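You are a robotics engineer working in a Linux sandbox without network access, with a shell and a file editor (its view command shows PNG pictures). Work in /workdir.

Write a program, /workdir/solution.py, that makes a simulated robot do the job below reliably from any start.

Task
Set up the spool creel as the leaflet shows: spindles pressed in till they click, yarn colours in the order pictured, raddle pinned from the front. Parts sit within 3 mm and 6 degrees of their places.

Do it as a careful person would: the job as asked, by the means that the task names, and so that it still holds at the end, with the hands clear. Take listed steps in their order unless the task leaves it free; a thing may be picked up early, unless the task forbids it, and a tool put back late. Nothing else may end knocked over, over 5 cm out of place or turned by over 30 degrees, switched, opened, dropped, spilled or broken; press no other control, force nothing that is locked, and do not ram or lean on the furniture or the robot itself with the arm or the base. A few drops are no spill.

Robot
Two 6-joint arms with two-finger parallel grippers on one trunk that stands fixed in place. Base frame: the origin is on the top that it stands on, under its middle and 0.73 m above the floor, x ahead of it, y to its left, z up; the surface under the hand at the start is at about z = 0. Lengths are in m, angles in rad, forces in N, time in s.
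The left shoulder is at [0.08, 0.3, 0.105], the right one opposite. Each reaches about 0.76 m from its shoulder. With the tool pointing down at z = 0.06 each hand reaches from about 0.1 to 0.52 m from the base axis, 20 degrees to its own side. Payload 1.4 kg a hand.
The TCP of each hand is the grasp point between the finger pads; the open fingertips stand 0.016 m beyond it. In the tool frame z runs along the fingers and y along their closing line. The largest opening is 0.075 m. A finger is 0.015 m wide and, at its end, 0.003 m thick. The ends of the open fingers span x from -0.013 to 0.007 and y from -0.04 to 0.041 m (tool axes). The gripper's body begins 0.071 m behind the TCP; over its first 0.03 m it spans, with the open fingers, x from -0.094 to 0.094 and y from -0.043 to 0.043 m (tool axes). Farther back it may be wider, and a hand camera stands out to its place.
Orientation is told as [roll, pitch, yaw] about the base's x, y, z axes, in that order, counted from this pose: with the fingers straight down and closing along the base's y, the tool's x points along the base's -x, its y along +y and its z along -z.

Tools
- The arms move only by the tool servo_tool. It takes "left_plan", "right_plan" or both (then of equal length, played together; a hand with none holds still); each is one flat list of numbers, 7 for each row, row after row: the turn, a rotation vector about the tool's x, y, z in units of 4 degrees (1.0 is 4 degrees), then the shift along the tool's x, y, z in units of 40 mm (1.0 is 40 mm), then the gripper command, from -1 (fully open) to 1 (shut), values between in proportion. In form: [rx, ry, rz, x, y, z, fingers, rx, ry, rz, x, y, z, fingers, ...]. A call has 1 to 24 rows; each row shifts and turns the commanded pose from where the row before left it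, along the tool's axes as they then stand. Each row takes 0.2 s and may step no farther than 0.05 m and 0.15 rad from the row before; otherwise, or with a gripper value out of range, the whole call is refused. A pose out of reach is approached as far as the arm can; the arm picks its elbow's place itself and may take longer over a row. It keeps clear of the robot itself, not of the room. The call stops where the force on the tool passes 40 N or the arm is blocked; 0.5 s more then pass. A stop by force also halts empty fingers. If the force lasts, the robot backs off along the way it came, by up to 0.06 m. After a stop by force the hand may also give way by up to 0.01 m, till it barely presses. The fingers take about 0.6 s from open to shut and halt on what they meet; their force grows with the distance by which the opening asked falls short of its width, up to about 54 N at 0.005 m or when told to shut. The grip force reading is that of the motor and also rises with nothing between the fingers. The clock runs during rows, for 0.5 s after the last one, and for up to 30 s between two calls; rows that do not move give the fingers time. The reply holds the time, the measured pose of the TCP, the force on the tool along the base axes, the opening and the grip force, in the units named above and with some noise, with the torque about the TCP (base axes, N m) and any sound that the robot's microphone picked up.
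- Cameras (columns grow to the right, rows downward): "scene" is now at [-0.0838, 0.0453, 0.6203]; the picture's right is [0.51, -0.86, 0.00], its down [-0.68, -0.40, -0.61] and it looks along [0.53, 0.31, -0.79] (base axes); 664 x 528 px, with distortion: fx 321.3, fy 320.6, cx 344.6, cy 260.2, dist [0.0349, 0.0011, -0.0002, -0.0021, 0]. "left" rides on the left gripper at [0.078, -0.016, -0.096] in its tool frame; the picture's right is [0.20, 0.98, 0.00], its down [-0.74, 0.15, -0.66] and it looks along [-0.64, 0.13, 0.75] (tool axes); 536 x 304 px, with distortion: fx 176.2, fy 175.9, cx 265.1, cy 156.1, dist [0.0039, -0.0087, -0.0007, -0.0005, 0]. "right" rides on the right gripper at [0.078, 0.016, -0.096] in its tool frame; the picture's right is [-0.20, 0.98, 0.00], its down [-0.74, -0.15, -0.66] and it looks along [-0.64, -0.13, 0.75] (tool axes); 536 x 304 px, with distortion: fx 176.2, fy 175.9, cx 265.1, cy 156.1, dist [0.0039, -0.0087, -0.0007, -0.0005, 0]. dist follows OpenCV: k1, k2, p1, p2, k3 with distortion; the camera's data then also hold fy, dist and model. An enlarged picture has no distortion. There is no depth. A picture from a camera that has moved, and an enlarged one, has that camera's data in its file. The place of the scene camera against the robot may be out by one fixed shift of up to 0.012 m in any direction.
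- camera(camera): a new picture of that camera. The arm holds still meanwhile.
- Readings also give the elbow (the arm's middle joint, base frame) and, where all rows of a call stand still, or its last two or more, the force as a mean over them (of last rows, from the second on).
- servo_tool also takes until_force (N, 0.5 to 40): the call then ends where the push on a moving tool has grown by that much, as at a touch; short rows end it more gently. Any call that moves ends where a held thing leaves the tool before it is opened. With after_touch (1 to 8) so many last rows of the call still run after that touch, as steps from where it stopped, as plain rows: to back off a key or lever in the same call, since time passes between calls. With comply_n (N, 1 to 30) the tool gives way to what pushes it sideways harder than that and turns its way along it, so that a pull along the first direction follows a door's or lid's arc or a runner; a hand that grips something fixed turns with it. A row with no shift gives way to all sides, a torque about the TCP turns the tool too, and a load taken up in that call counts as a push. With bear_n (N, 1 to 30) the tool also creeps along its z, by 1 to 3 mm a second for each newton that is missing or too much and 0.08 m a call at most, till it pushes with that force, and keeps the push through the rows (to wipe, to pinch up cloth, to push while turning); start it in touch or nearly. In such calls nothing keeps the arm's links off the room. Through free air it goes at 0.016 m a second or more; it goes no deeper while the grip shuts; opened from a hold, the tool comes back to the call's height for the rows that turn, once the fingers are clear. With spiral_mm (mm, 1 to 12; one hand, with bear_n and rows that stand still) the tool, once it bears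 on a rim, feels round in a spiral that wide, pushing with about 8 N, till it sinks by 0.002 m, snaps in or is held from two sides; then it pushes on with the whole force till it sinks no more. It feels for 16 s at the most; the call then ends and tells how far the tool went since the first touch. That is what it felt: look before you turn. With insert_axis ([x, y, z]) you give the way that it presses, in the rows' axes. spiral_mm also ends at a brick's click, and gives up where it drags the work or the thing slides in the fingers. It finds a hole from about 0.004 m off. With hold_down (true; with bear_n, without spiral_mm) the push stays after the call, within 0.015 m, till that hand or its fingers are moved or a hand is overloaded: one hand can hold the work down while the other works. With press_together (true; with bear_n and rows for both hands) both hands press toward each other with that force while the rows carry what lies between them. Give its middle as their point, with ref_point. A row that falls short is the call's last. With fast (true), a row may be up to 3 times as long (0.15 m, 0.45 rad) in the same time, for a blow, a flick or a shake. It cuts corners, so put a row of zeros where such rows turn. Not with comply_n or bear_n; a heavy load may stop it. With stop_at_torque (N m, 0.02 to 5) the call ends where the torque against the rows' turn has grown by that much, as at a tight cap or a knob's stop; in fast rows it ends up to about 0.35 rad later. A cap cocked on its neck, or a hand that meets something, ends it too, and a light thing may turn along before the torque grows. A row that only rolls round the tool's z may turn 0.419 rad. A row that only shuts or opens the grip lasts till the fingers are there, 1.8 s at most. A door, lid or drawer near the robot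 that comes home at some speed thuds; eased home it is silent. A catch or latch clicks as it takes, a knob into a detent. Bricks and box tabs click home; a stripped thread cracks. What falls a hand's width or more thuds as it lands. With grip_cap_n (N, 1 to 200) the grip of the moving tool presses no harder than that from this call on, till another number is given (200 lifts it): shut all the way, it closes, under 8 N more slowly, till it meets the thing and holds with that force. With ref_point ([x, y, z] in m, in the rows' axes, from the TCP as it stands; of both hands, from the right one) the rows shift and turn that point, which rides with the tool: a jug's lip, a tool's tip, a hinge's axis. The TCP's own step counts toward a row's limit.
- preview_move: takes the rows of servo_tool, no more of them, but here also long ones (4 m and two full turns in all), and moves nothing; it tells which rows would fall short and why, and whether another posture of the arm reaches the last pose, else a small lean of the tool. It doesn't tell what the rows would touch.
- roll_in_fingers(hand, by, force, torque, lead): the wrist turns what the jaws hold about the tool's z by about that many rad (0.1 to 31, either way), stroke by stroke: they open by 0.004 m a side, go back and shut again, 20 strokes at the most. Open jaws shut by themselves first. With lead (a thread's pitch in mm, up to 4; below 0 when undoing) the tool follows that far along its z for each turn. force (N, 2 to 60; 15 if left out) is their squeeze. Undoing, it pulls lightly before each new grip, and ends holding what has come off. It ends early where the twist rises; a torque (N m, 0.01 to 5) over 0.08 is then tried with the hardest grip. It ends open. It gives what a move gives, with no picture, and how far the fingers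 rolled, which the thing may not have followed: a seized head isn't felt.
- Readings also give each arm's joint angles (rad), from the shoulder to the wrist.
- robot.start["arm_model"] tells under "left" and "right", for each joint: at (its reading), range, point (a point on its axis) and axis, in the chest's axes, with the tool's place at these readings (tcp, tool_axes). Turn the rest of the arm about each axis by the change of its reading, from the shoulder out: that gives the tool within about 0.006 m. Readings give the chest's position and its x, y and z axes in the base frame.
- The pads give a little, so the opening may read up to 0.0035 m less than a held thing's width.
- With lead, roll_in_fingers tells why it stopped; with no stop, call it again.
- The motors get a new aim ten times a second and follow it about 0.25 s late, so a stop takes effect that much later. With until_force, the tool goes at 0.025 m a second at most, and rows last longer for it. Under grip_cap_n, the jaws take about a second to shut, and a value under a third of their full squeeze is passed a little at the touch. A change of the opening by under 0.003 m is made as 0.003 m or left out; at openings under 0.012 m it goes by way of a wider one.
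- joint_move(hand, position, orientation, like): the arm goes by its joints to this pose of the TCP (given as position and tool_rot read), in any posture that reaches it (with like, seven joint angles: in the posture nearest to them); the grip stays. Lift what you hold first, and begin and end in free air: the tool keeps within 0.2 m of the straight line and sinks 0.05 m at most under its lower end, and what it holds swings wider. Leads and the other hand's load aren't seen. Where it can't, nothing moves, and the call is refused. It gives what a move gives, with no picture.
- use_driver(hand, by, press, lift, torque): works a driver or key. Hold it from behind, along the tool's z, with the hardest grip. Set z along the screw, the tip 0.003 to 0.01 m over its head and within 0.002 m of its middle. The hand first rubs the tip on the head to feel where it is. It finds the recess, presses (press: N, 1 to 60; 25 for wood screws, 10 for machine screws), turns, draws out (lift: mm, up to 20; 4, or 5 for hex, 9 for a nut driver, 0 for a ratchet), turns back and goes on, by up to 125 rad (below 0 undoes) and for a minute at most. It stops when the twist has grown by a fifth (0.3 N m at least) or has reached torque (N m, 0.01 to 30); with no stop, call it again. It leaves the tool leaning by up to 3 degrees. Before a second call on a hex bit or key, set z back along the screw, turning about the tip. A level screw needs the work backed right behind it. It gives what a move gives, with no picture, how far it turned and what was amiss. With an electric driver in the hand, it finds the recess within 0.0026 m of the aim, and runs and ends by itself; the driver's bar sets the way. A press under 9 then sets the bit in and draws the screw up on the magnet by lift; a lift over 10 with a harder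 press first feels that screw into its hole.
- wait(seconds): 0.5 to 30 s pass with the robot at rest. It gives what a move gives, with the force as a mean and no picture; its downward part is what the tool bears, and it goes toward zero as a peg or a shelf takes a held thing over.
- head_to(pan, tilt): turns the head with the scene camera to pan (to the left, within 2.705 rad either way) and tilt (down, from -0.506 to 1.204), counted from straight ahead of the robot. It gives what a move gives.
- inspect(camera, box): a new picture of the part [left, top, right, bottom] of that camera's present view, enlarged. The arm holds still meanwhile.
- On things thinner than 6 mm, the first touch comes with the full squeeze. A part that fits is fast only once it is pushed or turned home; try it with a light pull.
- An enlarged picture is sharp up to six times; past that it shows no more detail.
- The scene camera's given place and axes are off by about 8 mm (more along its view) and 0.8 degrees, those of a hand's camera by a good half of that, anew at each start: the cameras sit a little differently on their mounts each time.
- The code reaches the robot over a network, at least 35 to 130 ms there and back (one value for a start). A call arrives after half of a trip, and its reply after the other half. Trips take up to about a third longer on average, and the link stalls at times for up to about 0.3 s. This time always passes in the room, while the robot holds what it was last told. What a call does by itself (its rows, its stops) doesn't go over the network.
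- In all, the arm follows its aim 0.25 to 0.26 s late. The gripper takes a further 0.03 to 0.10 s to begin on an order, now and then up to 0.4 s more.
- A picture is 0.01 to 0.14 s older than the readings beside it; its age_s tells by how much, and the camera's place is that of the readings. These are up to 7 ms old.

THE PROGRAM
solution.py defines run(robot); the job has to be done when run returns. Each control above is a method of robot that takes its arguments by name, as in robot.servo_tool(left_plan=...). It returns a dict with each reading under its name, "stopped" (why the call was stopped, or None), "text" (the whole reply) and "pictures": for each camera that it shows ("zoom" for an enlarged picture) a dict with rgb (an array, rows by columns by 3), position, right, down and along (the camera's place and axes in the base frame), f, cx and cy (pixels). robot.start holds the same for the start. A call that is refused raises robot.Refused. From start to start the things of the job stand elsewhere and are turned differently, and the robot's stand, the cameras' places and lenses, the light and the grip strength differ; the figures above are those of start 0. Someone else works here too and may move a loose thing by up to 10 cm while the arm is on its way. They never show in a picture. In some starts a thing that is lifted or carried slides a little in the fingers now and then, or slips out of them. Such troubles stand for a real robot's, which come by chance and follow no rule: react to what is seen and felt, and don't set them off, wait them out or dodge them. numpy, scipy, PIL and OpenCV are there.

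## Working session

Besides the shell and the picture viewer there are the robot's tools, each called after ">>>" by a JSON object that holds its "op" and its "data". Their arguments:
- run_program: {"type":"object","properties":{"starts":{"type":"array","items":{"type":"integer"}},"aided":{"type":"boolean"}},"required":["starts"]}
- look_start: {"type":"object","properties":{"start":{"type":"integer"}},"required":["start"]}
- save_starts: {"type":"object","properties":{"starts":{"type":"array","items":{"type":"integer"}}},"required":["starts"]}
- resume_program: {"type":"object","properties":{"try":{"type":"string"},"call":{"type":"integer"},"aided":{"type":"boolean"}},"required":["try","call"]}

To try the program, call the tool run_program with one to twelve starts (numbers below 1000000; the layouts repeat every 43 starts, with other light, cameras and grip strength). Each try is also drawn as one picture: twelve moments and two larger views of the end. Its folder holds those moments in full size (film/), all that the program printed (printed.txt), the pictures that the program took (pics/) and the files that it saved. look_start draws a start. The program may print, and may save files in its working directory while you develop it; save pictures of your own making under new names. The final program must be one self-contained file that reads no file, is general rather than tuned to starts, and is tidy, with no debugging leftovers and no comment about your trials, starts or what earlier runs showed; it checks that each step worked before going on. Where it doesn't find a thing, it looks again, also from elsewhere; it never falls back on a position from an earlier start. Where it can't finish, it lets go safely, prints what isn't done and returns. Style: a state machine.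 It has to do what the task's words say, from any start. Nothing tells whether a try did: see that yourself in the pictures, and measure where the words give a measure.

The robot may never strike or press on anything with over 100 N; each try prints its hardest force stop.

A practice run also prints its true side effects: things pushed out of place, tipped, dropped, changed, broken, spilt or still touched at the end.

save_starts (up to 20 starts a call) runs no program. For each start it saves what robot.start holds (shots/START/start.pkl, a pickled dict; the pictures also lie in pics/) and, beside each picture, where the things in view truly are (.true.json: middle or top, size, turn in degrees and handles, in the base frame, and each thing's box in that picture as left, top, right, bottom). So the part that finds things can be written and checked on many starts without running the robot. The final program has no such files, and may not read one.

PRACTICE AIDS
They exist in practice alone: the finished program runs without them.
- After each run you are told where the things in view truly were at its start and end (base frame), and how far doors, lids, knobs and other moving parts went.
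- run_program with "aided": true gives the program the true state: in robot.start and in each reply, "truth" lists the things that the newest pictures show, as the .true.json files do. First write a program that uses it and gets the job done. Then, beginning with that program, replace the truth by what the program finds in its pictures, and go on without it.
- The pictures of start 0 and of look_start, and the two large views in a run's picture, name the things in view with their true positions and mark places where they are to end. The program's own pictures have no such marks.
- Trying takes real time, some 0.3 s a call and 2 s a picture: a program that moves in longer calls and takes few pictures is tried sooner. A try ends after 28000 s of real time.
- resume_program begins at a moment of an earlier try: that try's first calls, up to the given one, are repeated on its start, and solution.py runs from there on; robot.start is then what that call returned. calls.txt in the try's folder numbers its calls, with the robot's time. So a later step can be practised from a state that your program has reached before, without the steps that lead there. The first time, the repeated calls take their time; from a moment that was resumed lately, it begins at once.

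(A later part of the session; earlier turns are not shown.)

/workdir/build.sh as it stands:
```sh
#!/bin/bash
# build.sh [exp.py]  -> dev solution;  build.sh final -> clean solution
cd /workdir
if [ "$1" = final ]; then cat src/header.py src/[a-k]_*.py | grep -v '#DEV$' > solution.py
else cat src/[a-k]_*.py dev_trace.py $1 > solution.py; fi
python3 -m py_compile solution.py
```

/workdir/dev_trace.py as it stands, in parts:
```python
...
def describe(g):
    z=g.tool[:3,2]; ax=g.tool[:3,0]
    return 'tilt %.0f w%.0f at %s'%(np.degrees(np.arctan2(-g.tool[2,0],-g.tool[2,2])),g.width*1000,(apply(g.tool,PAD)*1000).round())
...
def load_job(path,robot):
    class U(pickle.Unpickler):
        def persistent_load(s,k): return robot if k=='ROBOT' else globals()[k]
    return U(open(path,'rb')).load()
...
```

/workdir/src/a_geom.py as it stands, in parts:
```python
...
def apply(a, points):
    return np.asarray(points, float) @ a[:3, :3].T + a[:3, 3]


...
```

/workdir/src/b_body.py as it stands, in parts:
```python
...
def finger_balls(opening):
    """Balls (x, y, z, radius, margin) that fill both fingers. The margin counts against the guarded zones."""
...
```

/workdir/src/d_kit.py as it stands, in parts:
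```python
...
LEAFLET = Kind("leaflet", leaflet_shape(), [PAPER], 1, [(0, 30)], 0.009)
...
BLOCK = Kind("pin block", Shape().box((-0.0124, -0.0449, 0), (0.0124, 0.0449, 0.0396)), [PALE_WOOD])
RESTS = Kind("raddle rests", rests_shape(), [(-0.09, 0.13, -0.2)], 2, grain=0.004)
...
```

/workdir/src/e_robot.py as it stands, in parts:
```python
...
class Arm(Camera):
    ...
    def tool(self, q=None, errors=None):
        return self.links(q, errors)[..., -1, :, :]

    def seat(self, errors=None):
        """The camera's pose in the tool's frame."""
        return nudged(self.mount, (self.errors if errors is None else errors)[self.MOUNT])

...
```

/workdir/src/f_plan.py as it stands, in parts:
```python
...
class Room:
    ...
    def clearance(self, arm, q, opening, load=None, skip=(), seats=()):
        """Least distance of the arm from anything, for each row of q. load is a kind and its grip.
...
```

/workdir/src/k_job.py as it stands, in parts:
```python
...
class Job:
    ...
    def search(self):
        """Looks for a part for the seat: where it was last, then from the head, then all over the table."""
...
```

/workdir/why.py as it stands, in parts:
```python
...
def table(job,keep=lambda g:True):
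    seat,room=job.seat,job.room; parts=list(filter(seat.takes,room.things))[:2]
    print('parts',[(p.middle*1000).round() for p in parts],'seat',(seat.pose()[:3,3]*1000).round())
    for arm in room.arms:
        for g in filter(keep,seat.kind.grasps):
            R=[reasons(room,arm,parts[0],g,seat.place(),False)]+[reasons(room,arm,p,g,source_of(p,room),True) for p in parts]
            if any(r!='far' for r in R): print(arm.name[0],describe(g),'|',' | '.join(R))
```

View /workdir/view/a.png

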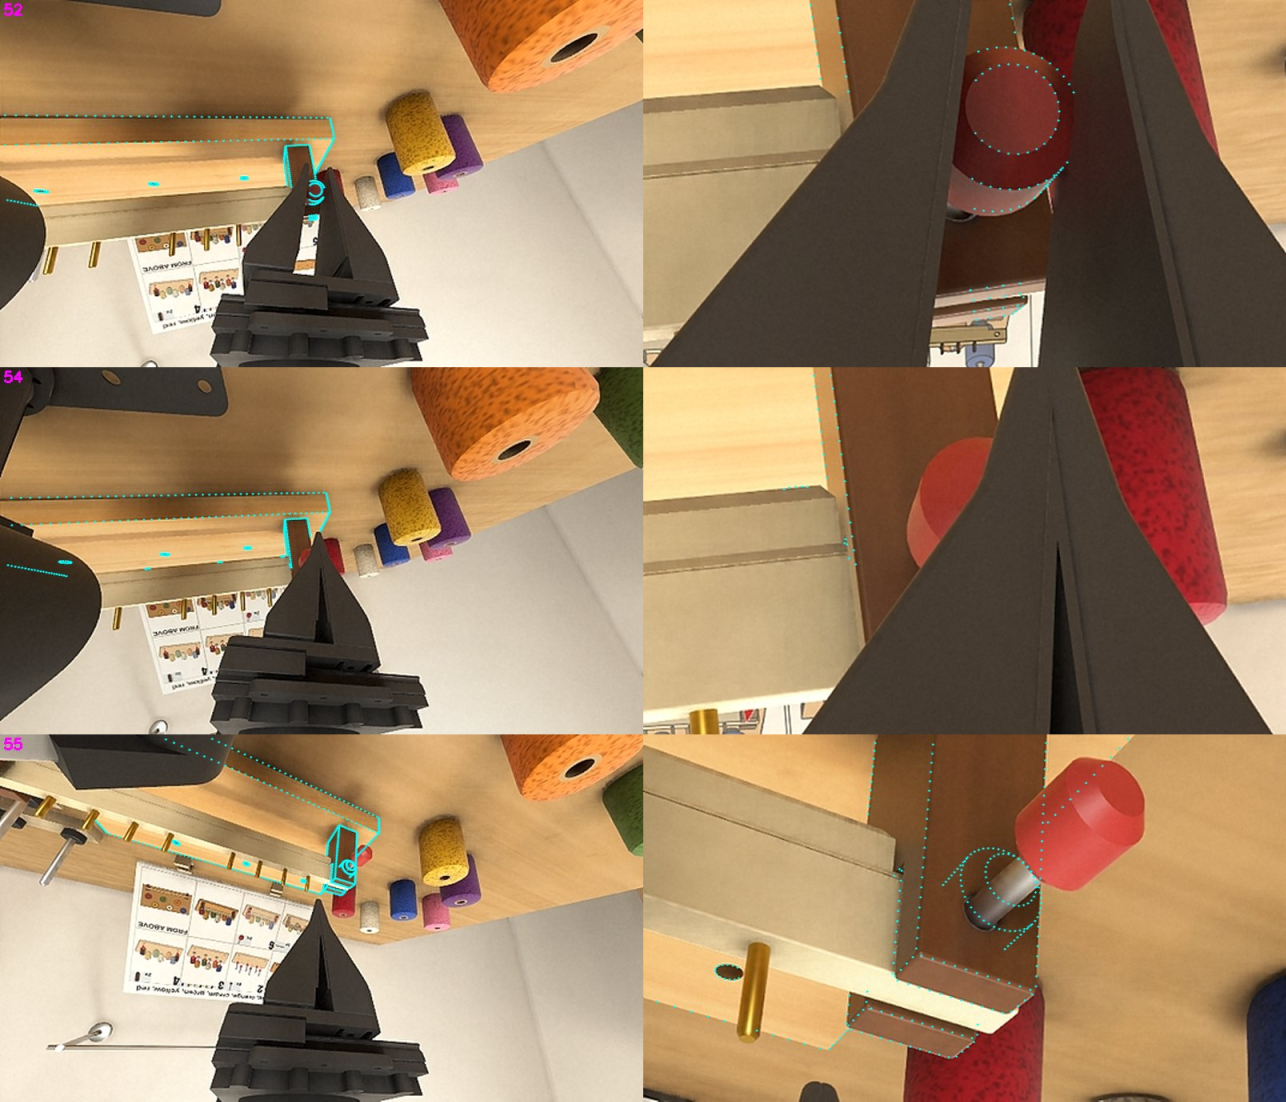

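```bash
cd /workdir && for s in 43 66; do echo == $s; awk '/CHOOSE (left|right) pin/{p=1} p' runs/046_start$s/out.txt | grep -E "PUSH|pushed|FINAL pin|true (lock|fork|creel)|STATE (rele)|RES" | awk '/RES.*IN/{p=1} /CHOOSE/{p=0} p' | cut -c1-110 | sed -E 's/ +/ /g; s/true locking//; s/true forked//' | head -75; done
```

```text
== 43
[221 291s] RES pin 0 above -5.0 IN
[222 291s]  pin [227. 495. 81.] -90.0 91
[223 293s]  pin [227. 496. 81.] -90.0 91
[225 294s] STATE release cpu 81 wall 754 mem 303
[226 294s]  pin [227. 495. 80.] -88.0 94
[227 298s] PUSH left pin left tilt -60 w0 at [ 1. 0. 64.] cost 1.7
[238 306s]  post [247. 497. 52.] -92.0 4
[238 306s]  pin [229. 501. 81.] -93.0 94
[238 309s] pushed [-7.42 4.26 8.95] F [-7.2 -3.6 -0.8]
[239 309s]  post [248. 496. 52.] -90.0 2
[239 309s]  pin [230. 497. 82.] -93.0 91
[239 314s] pushed [-1.27 4.66 9.11] F [ 1.6 -1.1 1.6]
[240 314s]  post [247. 495. 51.] -90.0 0
[240 314s]  pin [230. 496. 80.] -91.0 93
[243 318s] FINAL pin [-0.22 0.26 12.84] [-0. -0.36 -0.71]
[243 318s] PUSH left pin left tilt -75 w0 at [ 6. 0. 64.] cost 1.4
[251 327s] pushed [-3.47 -2.19 8.42] F [-10.1 -2.4 3.4]
[252 331s] pushed [-1.26 -0. 9.7 ] F [2.5 3.4 4.3]
[256 335s] FINAL pin [-0.04 0.24 12.5 ] [-0. -0.52 -0.58]
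[256 335s] PUSH left pin left tilt -75 w0 at [ 6. 0. 64.] cost 1.4
[265 344s] pushed [-3.79 -2.49 8.22] F [-8.4 -2.4 2.7]
[266 344s]  pin [231. 496. 80.] -91.0 93
[266 349s] pushed [-1.05 -0.51 8.72] F [0.6 1.4 1.1]
[270 352s] FINAL pin [-0. 0.11 12.11] [-0. -0.41 -0.68]
[270 352s] PUSH left pin left tilt -75 w0 at [ 6. 0. 64.] cost 1.4
[278 361s] pushed [-2.7 -2.59 7.58] F [-8.5 -2.2 2.9]
[279 365s] pushed [-0.11 0.36 8.78] F [1.2 0.5 1.8]
[283 368s] FINAL pin [ 0.01 0.14 11.43] [-0. -0.46 -0.63]
[283 368s] PUSH left pin left tilt -75 w0 at [ 6. 0. 64.] cost 1.4
[290 376s] pushed [-2.48 -2.35 7.37] F [-9.1 -2.3 3.1]
[291 376s]  pin [232. 496. 80.] -90.0 93
[291 380s] pushed [ 0.05 -0.39 8.86] F [2.8 2.8 3.8]
[295 384s] FINAL pin [ 0.09 0.16 11. ] [-0. -0.56 -0.39]
[295 384s] PUSH left pin left tilt -75 w0 at [ 6. 0. 64.] cost 1.4
[302 387s]  pin [232. 496. 80.] -91.0 93
[302 391s] pushed [-3.09 -1.59 7.21] F [-8.9 -1.9 3.3]
[303 391s]  pin [232. 496. 81.] -91.0 92
[303 395s] pushed [-1.25 1. 8.13] F [2.1 1.1 0.2]
[304 395s]  pin [232. 496. 81.] -91.0 93
[307 399s] FINAL pin [-0.02 0.18 10.36] [ 0. -0.28 -0.69]
[307 399s] PUSH left pin left tilt -75 w0 at [ 6. 0. 64.] cost 1.4
[315 404s]  pin [233. 496. 81.] -91.0 93
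[315 407s] pushed [-2.5 -2.33 6.2 ] F [-8.5 -2.4 3. ]
[316 412s] pushed [-0.21 0.1 7.81] F [1.3 0.3 1.3]
[320 415s] FINAL pin [0.02 0.22 9.74] [ 0. -0.45 -0.53]
[320 415s] PUSH left pin left tilt -75 w0 at [ 6. 0. 64.] cost 1.4
[327 419s]  post [248. 495. 51.] -90.0 2
[327 419s]  pin [235. 496. 81.] -92.0 91
[327 422s] pushed [-2. -2.47 4.94] F [-7.8 -3.6 2. ]
[328 422s]  pin [235. 496. 81.] -90.0 92
[328 426s] pushed [-0.6 -1.01 7.02] F [3.8 3.7 3.1]
[332 430s] FINAL pin [0.09 0.09 7.89] [-0. -0.44 -0.49]
[332 430s] PUSH left pin left tilt -75 w0 at [ 6. 0. 64.] cost 1.4
[339 434s]  pin [236. 496. 81.] -91.0 92
[339 437s] pushed [-2.31 -2.32 3.97] F [-3.1 -3.2 2.5]
[340 441s] pushed [ 0.02 -0.63 6.21] F [3.7 2.5 1.4]
[344 444s] FINAL pin [ 0.07 -0.01 7. ] [ 0. -0.44 -0.4 ]
== 66
[347 450s] RES pin 4 above -4.2 IN
[348 450s]  post [246. 495. 51.] 91.0 0
[348 450s]  pin [227. 495. 81.] -89.0 91
[351 453s] STATE release cpu 90 wall 947 mem 306
[352 453s]  pin [226. 495. 80.] -89.0 94
[353 457s] PUSH left pin left tilt 80 w0 at [-5. 0. 62.] cost 3.9
[363 463s]  pin [232. 496. 82.] -91.0 90
[363 466s] pushed [ 6.52 -0.96 7.86] F [-11.3 -2.5 4.8]
[364 466s]  pin [238. 495. 81.] -92.0 92
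[364 470s] pushed [-0.72 -2.32 4.99] F [ 2. 1.4 -0.2]
[368 474s] FINAL pin [ -0.08 0.09 -12.21] [ 0. 0.07 -0.07]
[384 502s]  pin [246. 7. 28.] -92.0 93
[385 503s]  pin [204. 7. 26.] -92.0 93
[388 506s]  pin [202. 6. 124.] -92.0 93
[389 508s]  pin [191. 222. 131.] -92.0 89
[390 511s]  pin [191. 222. 83.] -92.0 89
[393 513s]  pin [202. 225. 83.] -91.0 90
[395 515s]  pin [202. 224. 81.] -91.0 90
[398 516s]  pin [211. 224. 82.] -91.0 90
[400 522s] RES pin 0 above -6.0 IN
[401 522s]  post [247. 225. 51.] -90.0 1
[401 522s]  pin [227. 224. 82.] -91.0 90
[402 524s]  pin [228. 224. 82.] -91.0 90
[404 525s] STATE release cpu 94 wall 1038 mem 306
[405 525s]  pin [227. 225. 80.] -88.0 94
[406 529s] PUSH right pin right tilt 90 w0 at [-7. 0. 61.] cost 1.3
[417 538s]  post [247. 226. 52.] -91.0 2
[417 538s]  pin [232. 227. 81.] -93.0 91
[417 541s] pushed [ -2.5 -10.68 1.84] F [-4. -5.5 5.4]
[418 541s]  post [244. 225. 52.] -90.0 3
[418 541s]  pin [227. 226. 80.] -88.0 95
[418 544s] pushed [-3.65 -8.38 7.33] F [ 1.7 5.5 -0.6]
[419 544s]  pin [231. 226. 80.] -90.0 93
[427 574s] FINAL pin [-0.33 0.11 9.83] [ 0. -1.29 -1.52]
[427 574s] PUSH right pin left tilt -60 w0 at [ 1. 0. 64.] cost 1.4
[440 589s]  post [246. 225. 51.] -91.0 0
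[440 589s]  pin [231. 226. 81.] -91.0 93
[440 592s] pushed [4.61 2.49 7.79] F [-8.8 -3.6 12.4]
[441 592s]  pin [233. 226. 81.] -90.0 93
[441 596s] pushed [0.08 0.75 6.84] F [ 0.2 -1.6 2.8]
[445 600s] FINAL pin [-0.16 -0.08 9.27] [-0. -0.6 -0.55]
[445 600s] PUSH right pin left tilt -60 w0 at [ 1. 0. 64.] cost 1.4
[455 608s]  post [246. 226. 51.] -91.0 1
[455 608s]  pin [233. 227. 81.] -91.0 92
[455 611s] pushed [3.68 2.74 6.78] F [-9.8 -2.8 10.8]
[456 611s]  pin [234. 226. 81.] -90.0 92
[456 615s] pushed [-1.09 2.41 6.15] F [0.8 0. 2.1]
[460 618s] FINAL pin [-0.13 -0.2 7.81] [ 0. -0.68 -0.24]
[460 618s] PUSH right pin left tilt -60 w0 at [ 1. 0. 64.] cost 1.4
[471 627s]  pin [234. 227. 81.] -91.0 92
[471 630s] pushed [5.04 1.42 5.41] F [-10.9 -3.5 11.8]
[472 630s]  pin [235. 226. 81.] -90.0 92
[472 635s] pushed [-0.93 0.12 5.59] F [ 1.4 -2.4 2.9]
[476 639s] FINAL pin [-0.18 -0.17 7.23] [-0. -0.51 -0.67]
[476 639s] PUSH right pin left tilt -60 w0 at [ 1. 0. 64.] cost 1.4
[485 645s]  pin [235. 227. 81.] -91.0 92
[485 649s] pushed [5.11 1.95 4.54] F [-10.9 -3.2 11.8]
[486 649s]  pin [235. 226. 81.] -91.0 92
[486 653s] pushed [-0.55 1.04 5.91] F [ 2.1 -1.8 0.6]
[490 657s] FINAL pin [-0. -0.13 6.64] [-0. -0.25 -1.08]
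[490 657s] PUSH right pin left tilt -60 w0 at [ 1. 0. 64.] cost 1.4
[499 663s]  pin [236. 227. 81.] -92.0 92
[499 667s] pushed [5.47 0.79 4.12] F [-11.1 -2.2 10.4]
[500 667s]  pin [236. 226. 81.] -92.0 92
[500 670s] pushed [-1.03 0.43 6. ] F [ 3. -2.6 2.4]
[504 674s] FINAL pin [-0.01 -0.18 6.42] [ 0. -0.29 -1.07]
[504 674s] PUSH right pin left tilt -60 w0 at [ 1. 0. 64.] cost 1.4
[513 681s]  post [246. 226. 51.] -92.0 1
[513 684s] pushed [3.68 1.11 3.58] F [-10.5 -2.6 12.2]
[514 688s] pushed [-1.16 0.98 4.55] F [ 2.3 -2. 1.7]
[518 692s] FINAL pin [ 0.03 -0.22 5.7 ] [-0. -0.27 -1.06]
[518 692s] PUSH right pin left tilt -60 w0 at [ 1. 0. 64.] cost 1.4
[528 699s]  pin [237. 227. 81.] -92.0 92
[528 703s] pushed [3.54 1.41 2.92] F [-10.3 -1.3 10.1]
[529 703s]  pin [237. 226. 81.] -92.0 92
```

```bash
cd /workdir && for s in 52 56 67 126; do echo == $s; awk '/CHOOSE (left|right) pin/{p=1} p' runs/046_start$s/out.txt | grep -E "CHOOSE|PUSH|pushed|FINAL pin|true (lock|fork|creel)|STATE (rele)|RES|SETB" | awk '/RES.*IN/{p=1} /CHOOSE/{p=0} p' | cut -c1-110 | sed -E 's/ +/ /g; s/true locking//; s/true forked//' | head -34; done
```

```text
== 52
[244 324s] RES pin 5 above -7.5 IN
[245 324s]  post [ 248. -106. 52.] 90.0 3
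[245 324s]  post [ 246. -376. 51.] 90.0 1
[245 324s]  pin [ 230. -107. 82.] -93.0 88
[246 325s]  post [ 247. -106. 52.] 90.0 3
[246 325s]  pin [ 230. -107. 83.] -93.0 88
[248 326s]  pin [ 230. -107. 83.] -94.0 88
[248 326s] STATE release cpu 89 wall 797 mem 314
[249 326s]  pin [ 229. -105. 80.] -87.0 93
[250 330s] PUSH left pin right tilt -50 w0 at [-1. 0. 64.] cost 1.2
[261 338s]  pin [ 240. -104. 82.] -92.0 89
[261 341s] pushed [-2.25 2.27 -1.58] F [-5.2 -1.5 2.8]
[262 341s]  pin [ 240. -104. 81.] -89.0 92
[262 344s] pushed [-0.92 0.67 6.2 ] F [3. 1.1 1.5]
[266 349s] FINAL pin [0.1 0.28 1.97] [ 0. -0.32 0.1 ]
[266 349s] PUSH left pin right tilt -60 w0 at [ 1. 0. 64.] cost 1.2
[276 358s]  post [ 247. -104. 51.] 90.0 1
[276 358s]  pin [ 241. -103. 81.] -89.0 91
[276 361s] pushed [-2.75 0.23 -0.71] F [-7.2 -2.3 4.6]
[277 361s]  pin [ 240. -104. 81.] -90.0 92
[277 363s] pushed [-0.23 0.86 5.83] F [3.3 1.5 2.4]
[281 368s] FINAL pin [-0.45 0.93 2.07] [ 0. -0.4 -0.49]
[281 368s] PUSH left pin right tilt -60 w0 at [ 1. 0. 64.] cost 1.2
[291 375s]  post [ 246. -104. 51.] 90.0 2
[291 375s]  pin [ 240. -103. 81.] -90.0 92
[291 378s] pushed [-3.76 1.77 0.29] F [-8.7 -4. 7.4]
[292 378s]  pin [ 239. -105. 81.] -89.0 92
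[292 381s] pushed [-1.69 1.51 6.23] F [3. 3.5 2.2]
[296 385s] FINAL pin [-0.15 0.56 2.19] [ 0. -0.4 0.03]
[296 385s] PUSH left pin right tilt -60 w0 at [ 1. 0. 64.] cost 1.2
[304 390s]  post [ 247. -103. 52.] 90.0 3
[304 390s]  pin [ 240. -102. 81.] -89.0 92
[304 394s] pushed [-4.61 2.37 -0.03] F [-10.4 -3.9 6.4]
[305 394s]  pin [ 240. -105. 81.] -90.0 92
== 56
[210 288s] RES pin 0 above -3.0 IN
[211 288s]  post [ 246. -175. 51.] -91.0 0
[211 288s]  post [248. 96. 52.] 90.0 3
[211 288s]  pin [217. 96. 80.] -91.0 96
[212 290s]  pin [217. 97. 80.] -90.0 96
[215 292s] SETBACK insert the pin doesn't go home
[217 294s]  pin [195. 93. 80.] -93.0 98
[220 296s]  pin [190. 95. 83.] -92.0 96
[223 298s]  pin [203. 93. 84.] -92.0 95
[224 300s]  pin [203. 94. 84.] -91.0 95
[227 301s]  pin [203. 95. 84.] -91.0 95
[228 302s]  pin [202. 94. 83.] -91.0 95
[229 303s]  pin [203. 94. 83.] -91.0 95
[233 305s]  pin [203. 95. 83.] -91.0 93
[234 306s]  pin [202. 93. 82.] -90.0 93
[235 307s]  pin [202. 94. 83.] -90.0 93
[238 308s]  pin [203. 94. 82.] -90.0 92
[241 309s]  post [247. 95. 51.] 90.0 1
[241 309s]  pin [210. 95. 81.] -89.0 92
[243 315s] RES pin 0 above -4.1 IN
[244 315s]  post [247. 95. 51.] 90.0 0
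[244 315s]  pin [228. 94. 81.] -89.0 92
[245 317s]  pin [228. 95. 81.] -89.0 92
[247 318s] STATE release cpu 90 wall 741 mem 249
[248 318s]  pin [227. 95. 80.] -89.0 94
[249 322s] PUSH left pin right tilt -60 w0 at [ 1. 0. 64.] cost 1.4
[257 326s]  post [247. 96. 51.] 89.0 2
[257 326s]  pin [228. 98. 81.] -91.0 94
[257 330s] pushed [-4.32 1.75 9.76] F [-10.9 -7.2 6.8]
[258 330s]  post [247. 96. 51.] 89.0 1
[258 330s]  pin [228. 98. 81.] -93.0 94
[258 334s] pushed [-2.6 3.51 11.37] F [-1.9 -2.5 3.7]
[259 334s]  post [246. 95. 51.] 89.0 0
[259 334s]  pin [228. 96. 80.] -92.0 94
== 67
[262 370s] RES pin 0 above -6.3 IN
[263 370s]  pin [227. 225. 82.] -89.0 91
[266 372s] STATE release cpu 95 wall 839 mem 304
[267 372s]  pin [223. 225. 80.] -87.0 96
[268 376s] PUSH right pin right tilt -50 w0 at [-1. 0. 64.] cost 1.4
[278 382s]  post [247. 496. 52.] -90.0 2
[278 382s]  post [248. 227. 53.] 89.0 5
[278 382s]  pin [229. 230. 83.] -93.0 93
[278 385s] pushed [-4.87 5.32 8.25] F [-8.5 -9.9 3. ]
[279 385s]  post [246. 495. 51.] -89.0 0
[279 385s]  post [248. 226. 52.] 90.0 3
[279 385s]  pin [230. 227. 82.] -94.0 92
[279 389s] pushed [-1.29 4.55 9.34] F [-0.2 2.2 2.4]
[280 389s]  post [246. 225. 51.] 89.0 0
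[280 389s]  pin [228. 226. 80.] -90.0 94
[289 419s] FINAL pin [-0.01 0.12 -9.61] [-0. -0.03 -0.06]
[289 419s] SETBACK plan no grasp gets a part to the left pin
[289 419s] SETBACK plan no grasp gets a part to the left pin
[289 419s] SETBACK plan no grasp gets a part to the left pin
== 126
[282 350s] RES pin 1 above -4.6 IN
[283 350s]  pin [178. 544. 82.] -91.0 87
[284 351s]  post [196. 544. 51.] -90.0 1
[286 352s] STATE release cpu 82 wall 801 mem 302
[287 352s]  pin [177. 545. 80.] -89.0 94
[288 356s] PUSH left pin left tilt 90 w0 at [-7. 0. 61.] cost 2.4
[298 362s]  pin [178. 545. 80.] -89.0 94
[298 366s] pushed [ 4.19 0.28 10.79] F [-10.7 -3.3 7.6]
[299 366s]  pin [178. 544. 80.] -88.0 94
[299 371s] pushed [ 2.81 0.99 11.18] F [-1.4 -0.2 1.4]
[300 371s]  pin [178. 544. 80.] -89.0 93
[303 374s] FINAL pin [-0.12 -0.53 -1.84] [-0. 0.2 -0.09]
```

```bash
cd /workdir && for s in 43 52 57 65 66; do echo == $s; awk '/CHOOSE (left|right) pin/{p=1} p' runs/043_start$s/out.txt | grep -E "CHOOSE|push|FINAL pin|true (lock|fork|creel)|STATE (rele)|RES|SETB" | awk '/RES.*IN/{p=1} /CHOOSE/{p=0} p' | cut -c1-110 | sed -E 's/ +/ /g; s/true locking//; s/true forked//' | head -22; done
```

```text
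== 43
[238 319s] RES pin 0 above -6.3 IN
[239 319s]  pin [240. 496. 81.] -89.0 91
[240 321s]  post [247. 495. 52.] -90.0 1
[240 321s]  pin [241. 496. 82.] -89.0 91
[240 322s] push [ 5. -0.03 -0. ] [ 2.55 -1.12 0.96] [-0.2 3.6 0.1]
[241 322s]  post [247. 227. 51.] 88.0 1
[241 322s]  post [256. 497. 54.] -91.0 4
[241 322s]  pin [251. 496. 85.] -89.0 87
[241 324s] push [12.64 -0.09 -0. ] [12.99 -1.27 8.25] [-2.7 2.3 -0.7]
[245 326s] STATE release cpu 75 wall 786 mem 304
[246 326s]  post [247. 228. 51.] 88.0 0
[246 326s]  post [253. 497. 51.] -91.0 0
[246 326s]  pin [239. 498. 81.] -95.0 92
[249 330s] FINAL pin [-0.04 -0.4 5.82] [-0. -0.08 -0.85]
[303 406s] RES pin 1 above -4.4 IN
[304 406s]  post [247. 227. 51.] 89.0 1
[304 406s]  pin [241. 227. 81.] 76.0 90
[305 408s]  post [248. 227. 52.] 89.0 2
[305 408s]  pin [242. 227. 82.] 116.0 90
[305 410s] push [ 5. -0.03 -0. ] [ 3.89 -1.88 -0.64] [-7.4 -2. 2.8]
[306 410s]  pin [242. 227. 82.] 131.0 90
[307 411s]  pin [242. 227. 82.] 132.0 90
== 52
[232 310s] RES pin 2 above -5.9 IN
[233 310s]  post [ 247. -105. 51.] 90.0 1
[233 310s]  pin [ 241. -104. 81.] -91.0 89
[234 312s]  post [ 248. -106. 52.] 90.0 3
[234 312s]  pin [ 242. -106. 82.] -91.0 89
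[234 314s] push [ 5. -0.01 -0. ] [ 2.05 -2.01 0.73] [-1.8 4.3 1.4]
[235 314s]  post [ 249. -106. 52.] 90.0 4
[235 314s]  post [ 246. -375. 51.] 89.0 1
[235 314s]  pin [ 244. -107. 82.] -91.0 89
[235 315s] push [10.11 0.28 0.1 ] [ 3.97 -3.4 1.58] [-3.5 -3.1 -2.2]
[236 315s]  post [ 258. -107. 57.] 88.0 4
[236 315s]  post [ 247. -376. 52.] 88.0 3
[236 315s]  pin [ 252. -109. 87.] -92.0 91
[236 316s] push [14.11 0.27 0.1 ] [11.71 -6.62 7.2 ] [-2.2 3.1 0.2]
[237 316s]  post [ 258. -107. 58.] 88.0 4
[237 316s]  pin [ 252. -109. 88.] -92.0 91
[239 318s] STATE release cpu 84 wall 790 mem 347
[240 318s]  post [ 256. -105. 51.] 88.0 0
[240 318s]  post [ 248. -374. 51.] 88.0 0
[240 318s]  pin [ 248. -104. 81.] -91.0 92
[241 320s]  pin [ 248. -104. 81.] -92.0 92
[243 321s] FINAL pin [0.05 0.06 3.28] [ 0. -0.5 -0.87]
== 57
== 65
[366 503s] RES pin 4 above -3.1 IN
[367 503s]  post [248. 226. 52.] 90.0 4
[367 503s]  post [247. 496. 52.] 90.0 2
[367 503s]  pin [232. 227. 83.] -99.0 89
[368 505s]  post [250. 226. 53.] 90.0 5
[368 505s]  post [247. 496. 52.] 91.0 2
[368 505s]  pin [235. 226. 83.] -100.0 89
[368 507s] push [ 5. 0.01 -0. ] [-2.83 1.2 -0.23] [-7.6 -4.7 2.4]
[369 507s]  post [250. 226. 53.] 91.0 4
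[369 507s]  post [247. 496. 51.] 91.0 2
[369 507s]  pin [234. 226. 83.] -102.0 89
[370 508s]  post [250. 226. 52.] 91.0 4
[370 508s]  post [246. 496. 51.] 91.0 2
[370 508s]  pin [234. 226. 83.] -103.0 89
[373 510s]  pin [233. 226. 83.] -103.0 89
[373 510s] SETBACK insert the pin doesn't go home
[375 512s]  post [247. 224. 51.] 91.0 0
[375 512s]  post [246. 495. 51.] 91.0 0
[375 512s]  pin [193. 221. 78.] -119.0 88
[377 514s]  pin [193. 220. 78.] -119.0 88
[378 514s]  pin [193. 220. 130.] -121.0 88
[379 517s]  pin [193. 226. 88.] -92.0 89
== 66
[310 436s] RES pin 1 above -3.4 IN
[311 436s]  post [248. 226. 52.] 90.0 3
[311 436s]  pin [239. 226. 82.] -90.0 90
[312 438s]  pin [239. 226. 82.] -90.0 89
[312 440s] push [ 5. -0. -0.] [1.76 0.07 0.18] [-3.7 1.4 -1.3]
[313 440s]  post [247. 494. 51.] 92.0 0
[313 440s]  post [253. 224. 52.] 91.0 4
[313 440s]  pin [246. 224. 82.] -93.0 89
[313 441s] push [ 9. -0.01 -0. ] [ 9.12 -3.04 -0.13] [-6.4 -1.9 -2.2]
[314 441s]  post [253. 224. 52.] 91.0 3
[314 441s]  pin [248. 224. 82.] -93.0 89
[317 443s] STATE release cpu 85 wall 900 mem 306
[318 443s]  post [252. 224. 51.] 91.0 0
[318 443s]  pin [243. 224. 81.] -78.0 92
[321 447s] FINAL pin [0.55 0.72 2.75] [ 0. -0.34 0.34]
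[321 447s] SETBACK plan no grasp gets a part to the left pin
```

```bash
cd /workdir && ./build.sh && cat > ck.py <<'E'
"""python3 ck.py RUNDIR callno [filter]: why a seat has no grasp, from a saved job"""
import sys,glob
ARGS=sys.argv[1:]; sys.argv=sys.argv[:1]
exec(open('/workdir/why.py').read())
def load(d,n):
    f=max((f for f in glob.glob(f'/workdir/runs/{d}/ck*.pkl') if int(f[-8:-4])<=n)); job,name,_=load_job(f,None); return job
def culprit(room,arm,q,opening,load=None,skip=(),seats=()):
    q=np.atleast_2d(q); base=room.clearance(arm,q,opening,load,skip,seats).min()
    c=room.clutter; room.clutter=None; nc=room.clearance(arm,q,opening,load,skip,seats).min(); free=room.clearance(arm,q,opening,load,room.things,seats).min()
    if nc>base+1e-6: r='clutter'
    elif free<=base+1e-6:
        low=min((apply(arm.tool(x),finger_balls(opening)[:,:3])[:,2]-finger_balls(opening)[:,3]).min() for x in q); r='table' if low<=base+1e-5 else 'self'
    else: r=min((t for t in room.things if t not in skip),key=lambda t:room.clearance(arm,q,opening,load,[u for u in room.things if u is not t],seats).min()).name
    room.clutter=c; return '%s %.1f'%(r,base*1000)
if ARGS:
    job=load(ARGS[0],int(ARGS[1])); print(job.seat.name,[(t.name,(t.middle*1000).round().tolist()) for t in job.room.things if t.kind in(job.seat.kind,RESTS,LEAFLET,BLOCK)])
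    import re; table(job,lambda g:re.search(ARGS[2] if len(ARGS)>2 else '.',describe(g)))
E
python3 ck.py 046_start57 147 ' 0\.  *0\. 20|at \[ *-?0\. +-?0\. +20' | head -30; grep -E "FOUND.*(raddle|leaflet)" runs/046_start57/out.txt runs/046_start98/out.txt| cut -c1-150
```

```text
raddle [('leaflet', [607.0, 265.0, 125.0]), ('pin block', [265.0, -28.0, 20.0]), ('raddle', [475.0, 354.0, 27.0]), ('raddle rests', [472.0, 353.0, 9.0])]
parts [array([475., 354.,  27.])] seat [260. 353.  61.]
l tilt -15 w10 at [ 0.  0. 20.] | laden post 24.8 | spindle rack -9.5
l tilt -0 w10 at [ 0.  0. 20.] | laden self 30.0 | spindle rack -8.7
l tilt 15 w10 at [ 0.  0. 20.] | laden self 30.0 | spindle rack -10.2
l tilt 30 w10 at [ 0.  0. 20.] | laden post 21.1 | spindle rack -11.0
runs/046_start57/out.txt:[18 21s] FOUND leaflet 0.82 [606. 264. 125.] yaw -5  
runs/046_start57/out.txt:[18 21s] FOUND raddle 0.90 [475. 354.  26.] yaw 0  
runs/046_start57/out.txt:[18 21s] FOUND raddle rests 0.84 [472. 353.   9.] yaw 0  
runs/046_start98/out.txt:[18 21s] FOUND leaflet 0.77 [532. 313. 125.] yaw -2  
runs/046_start98/out.txt:[319 568s] FOUND raddle 0.69 [ 502. -170.   24.] yaw 48  
runs/046_start98/out.txt:[376 690s] FOUND raddle 0.75 [537. 141.  24.] yaw 112  
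```

```bash
cd /workdir && wc -l src/* && cat build.sh && rm -rf runs/046*/pics; du -sh runs; df -h . | tail -1; nproc; free -g | head -2
```

```text
   207 src/a_geom.py
   131 src/b_body.py
   143 src/c_vision.py
   235 src/d_kit.py
   286 src/e_robot.py
   193 src/f_plan.py
   121 src/g_look.py
   215 src/h_find.py
    82 src/i_seat.py
   224 src/j_skills.py
   435 src/k_job.py
  2272 total
#!/bin/bash
# build.sh [exp.py]  -> dev solution;  build.sh final -> clean solution
cd /workdir
if [ "$1" = final ]; then cat src/header.py src/[a-k]_*.py | grep -v '#DEV$' > solution.py
else cat src/[a-k]_*.py dev_trace.py $1 > solution.py; fi
python3 -m py_compile solution.py
5.2G	runs
/dev/vda        252G  6.9G   75G   9% /
2
               total        used        free      shared  buff/cache   available
Mem:               3           0           3           0           0           3
```

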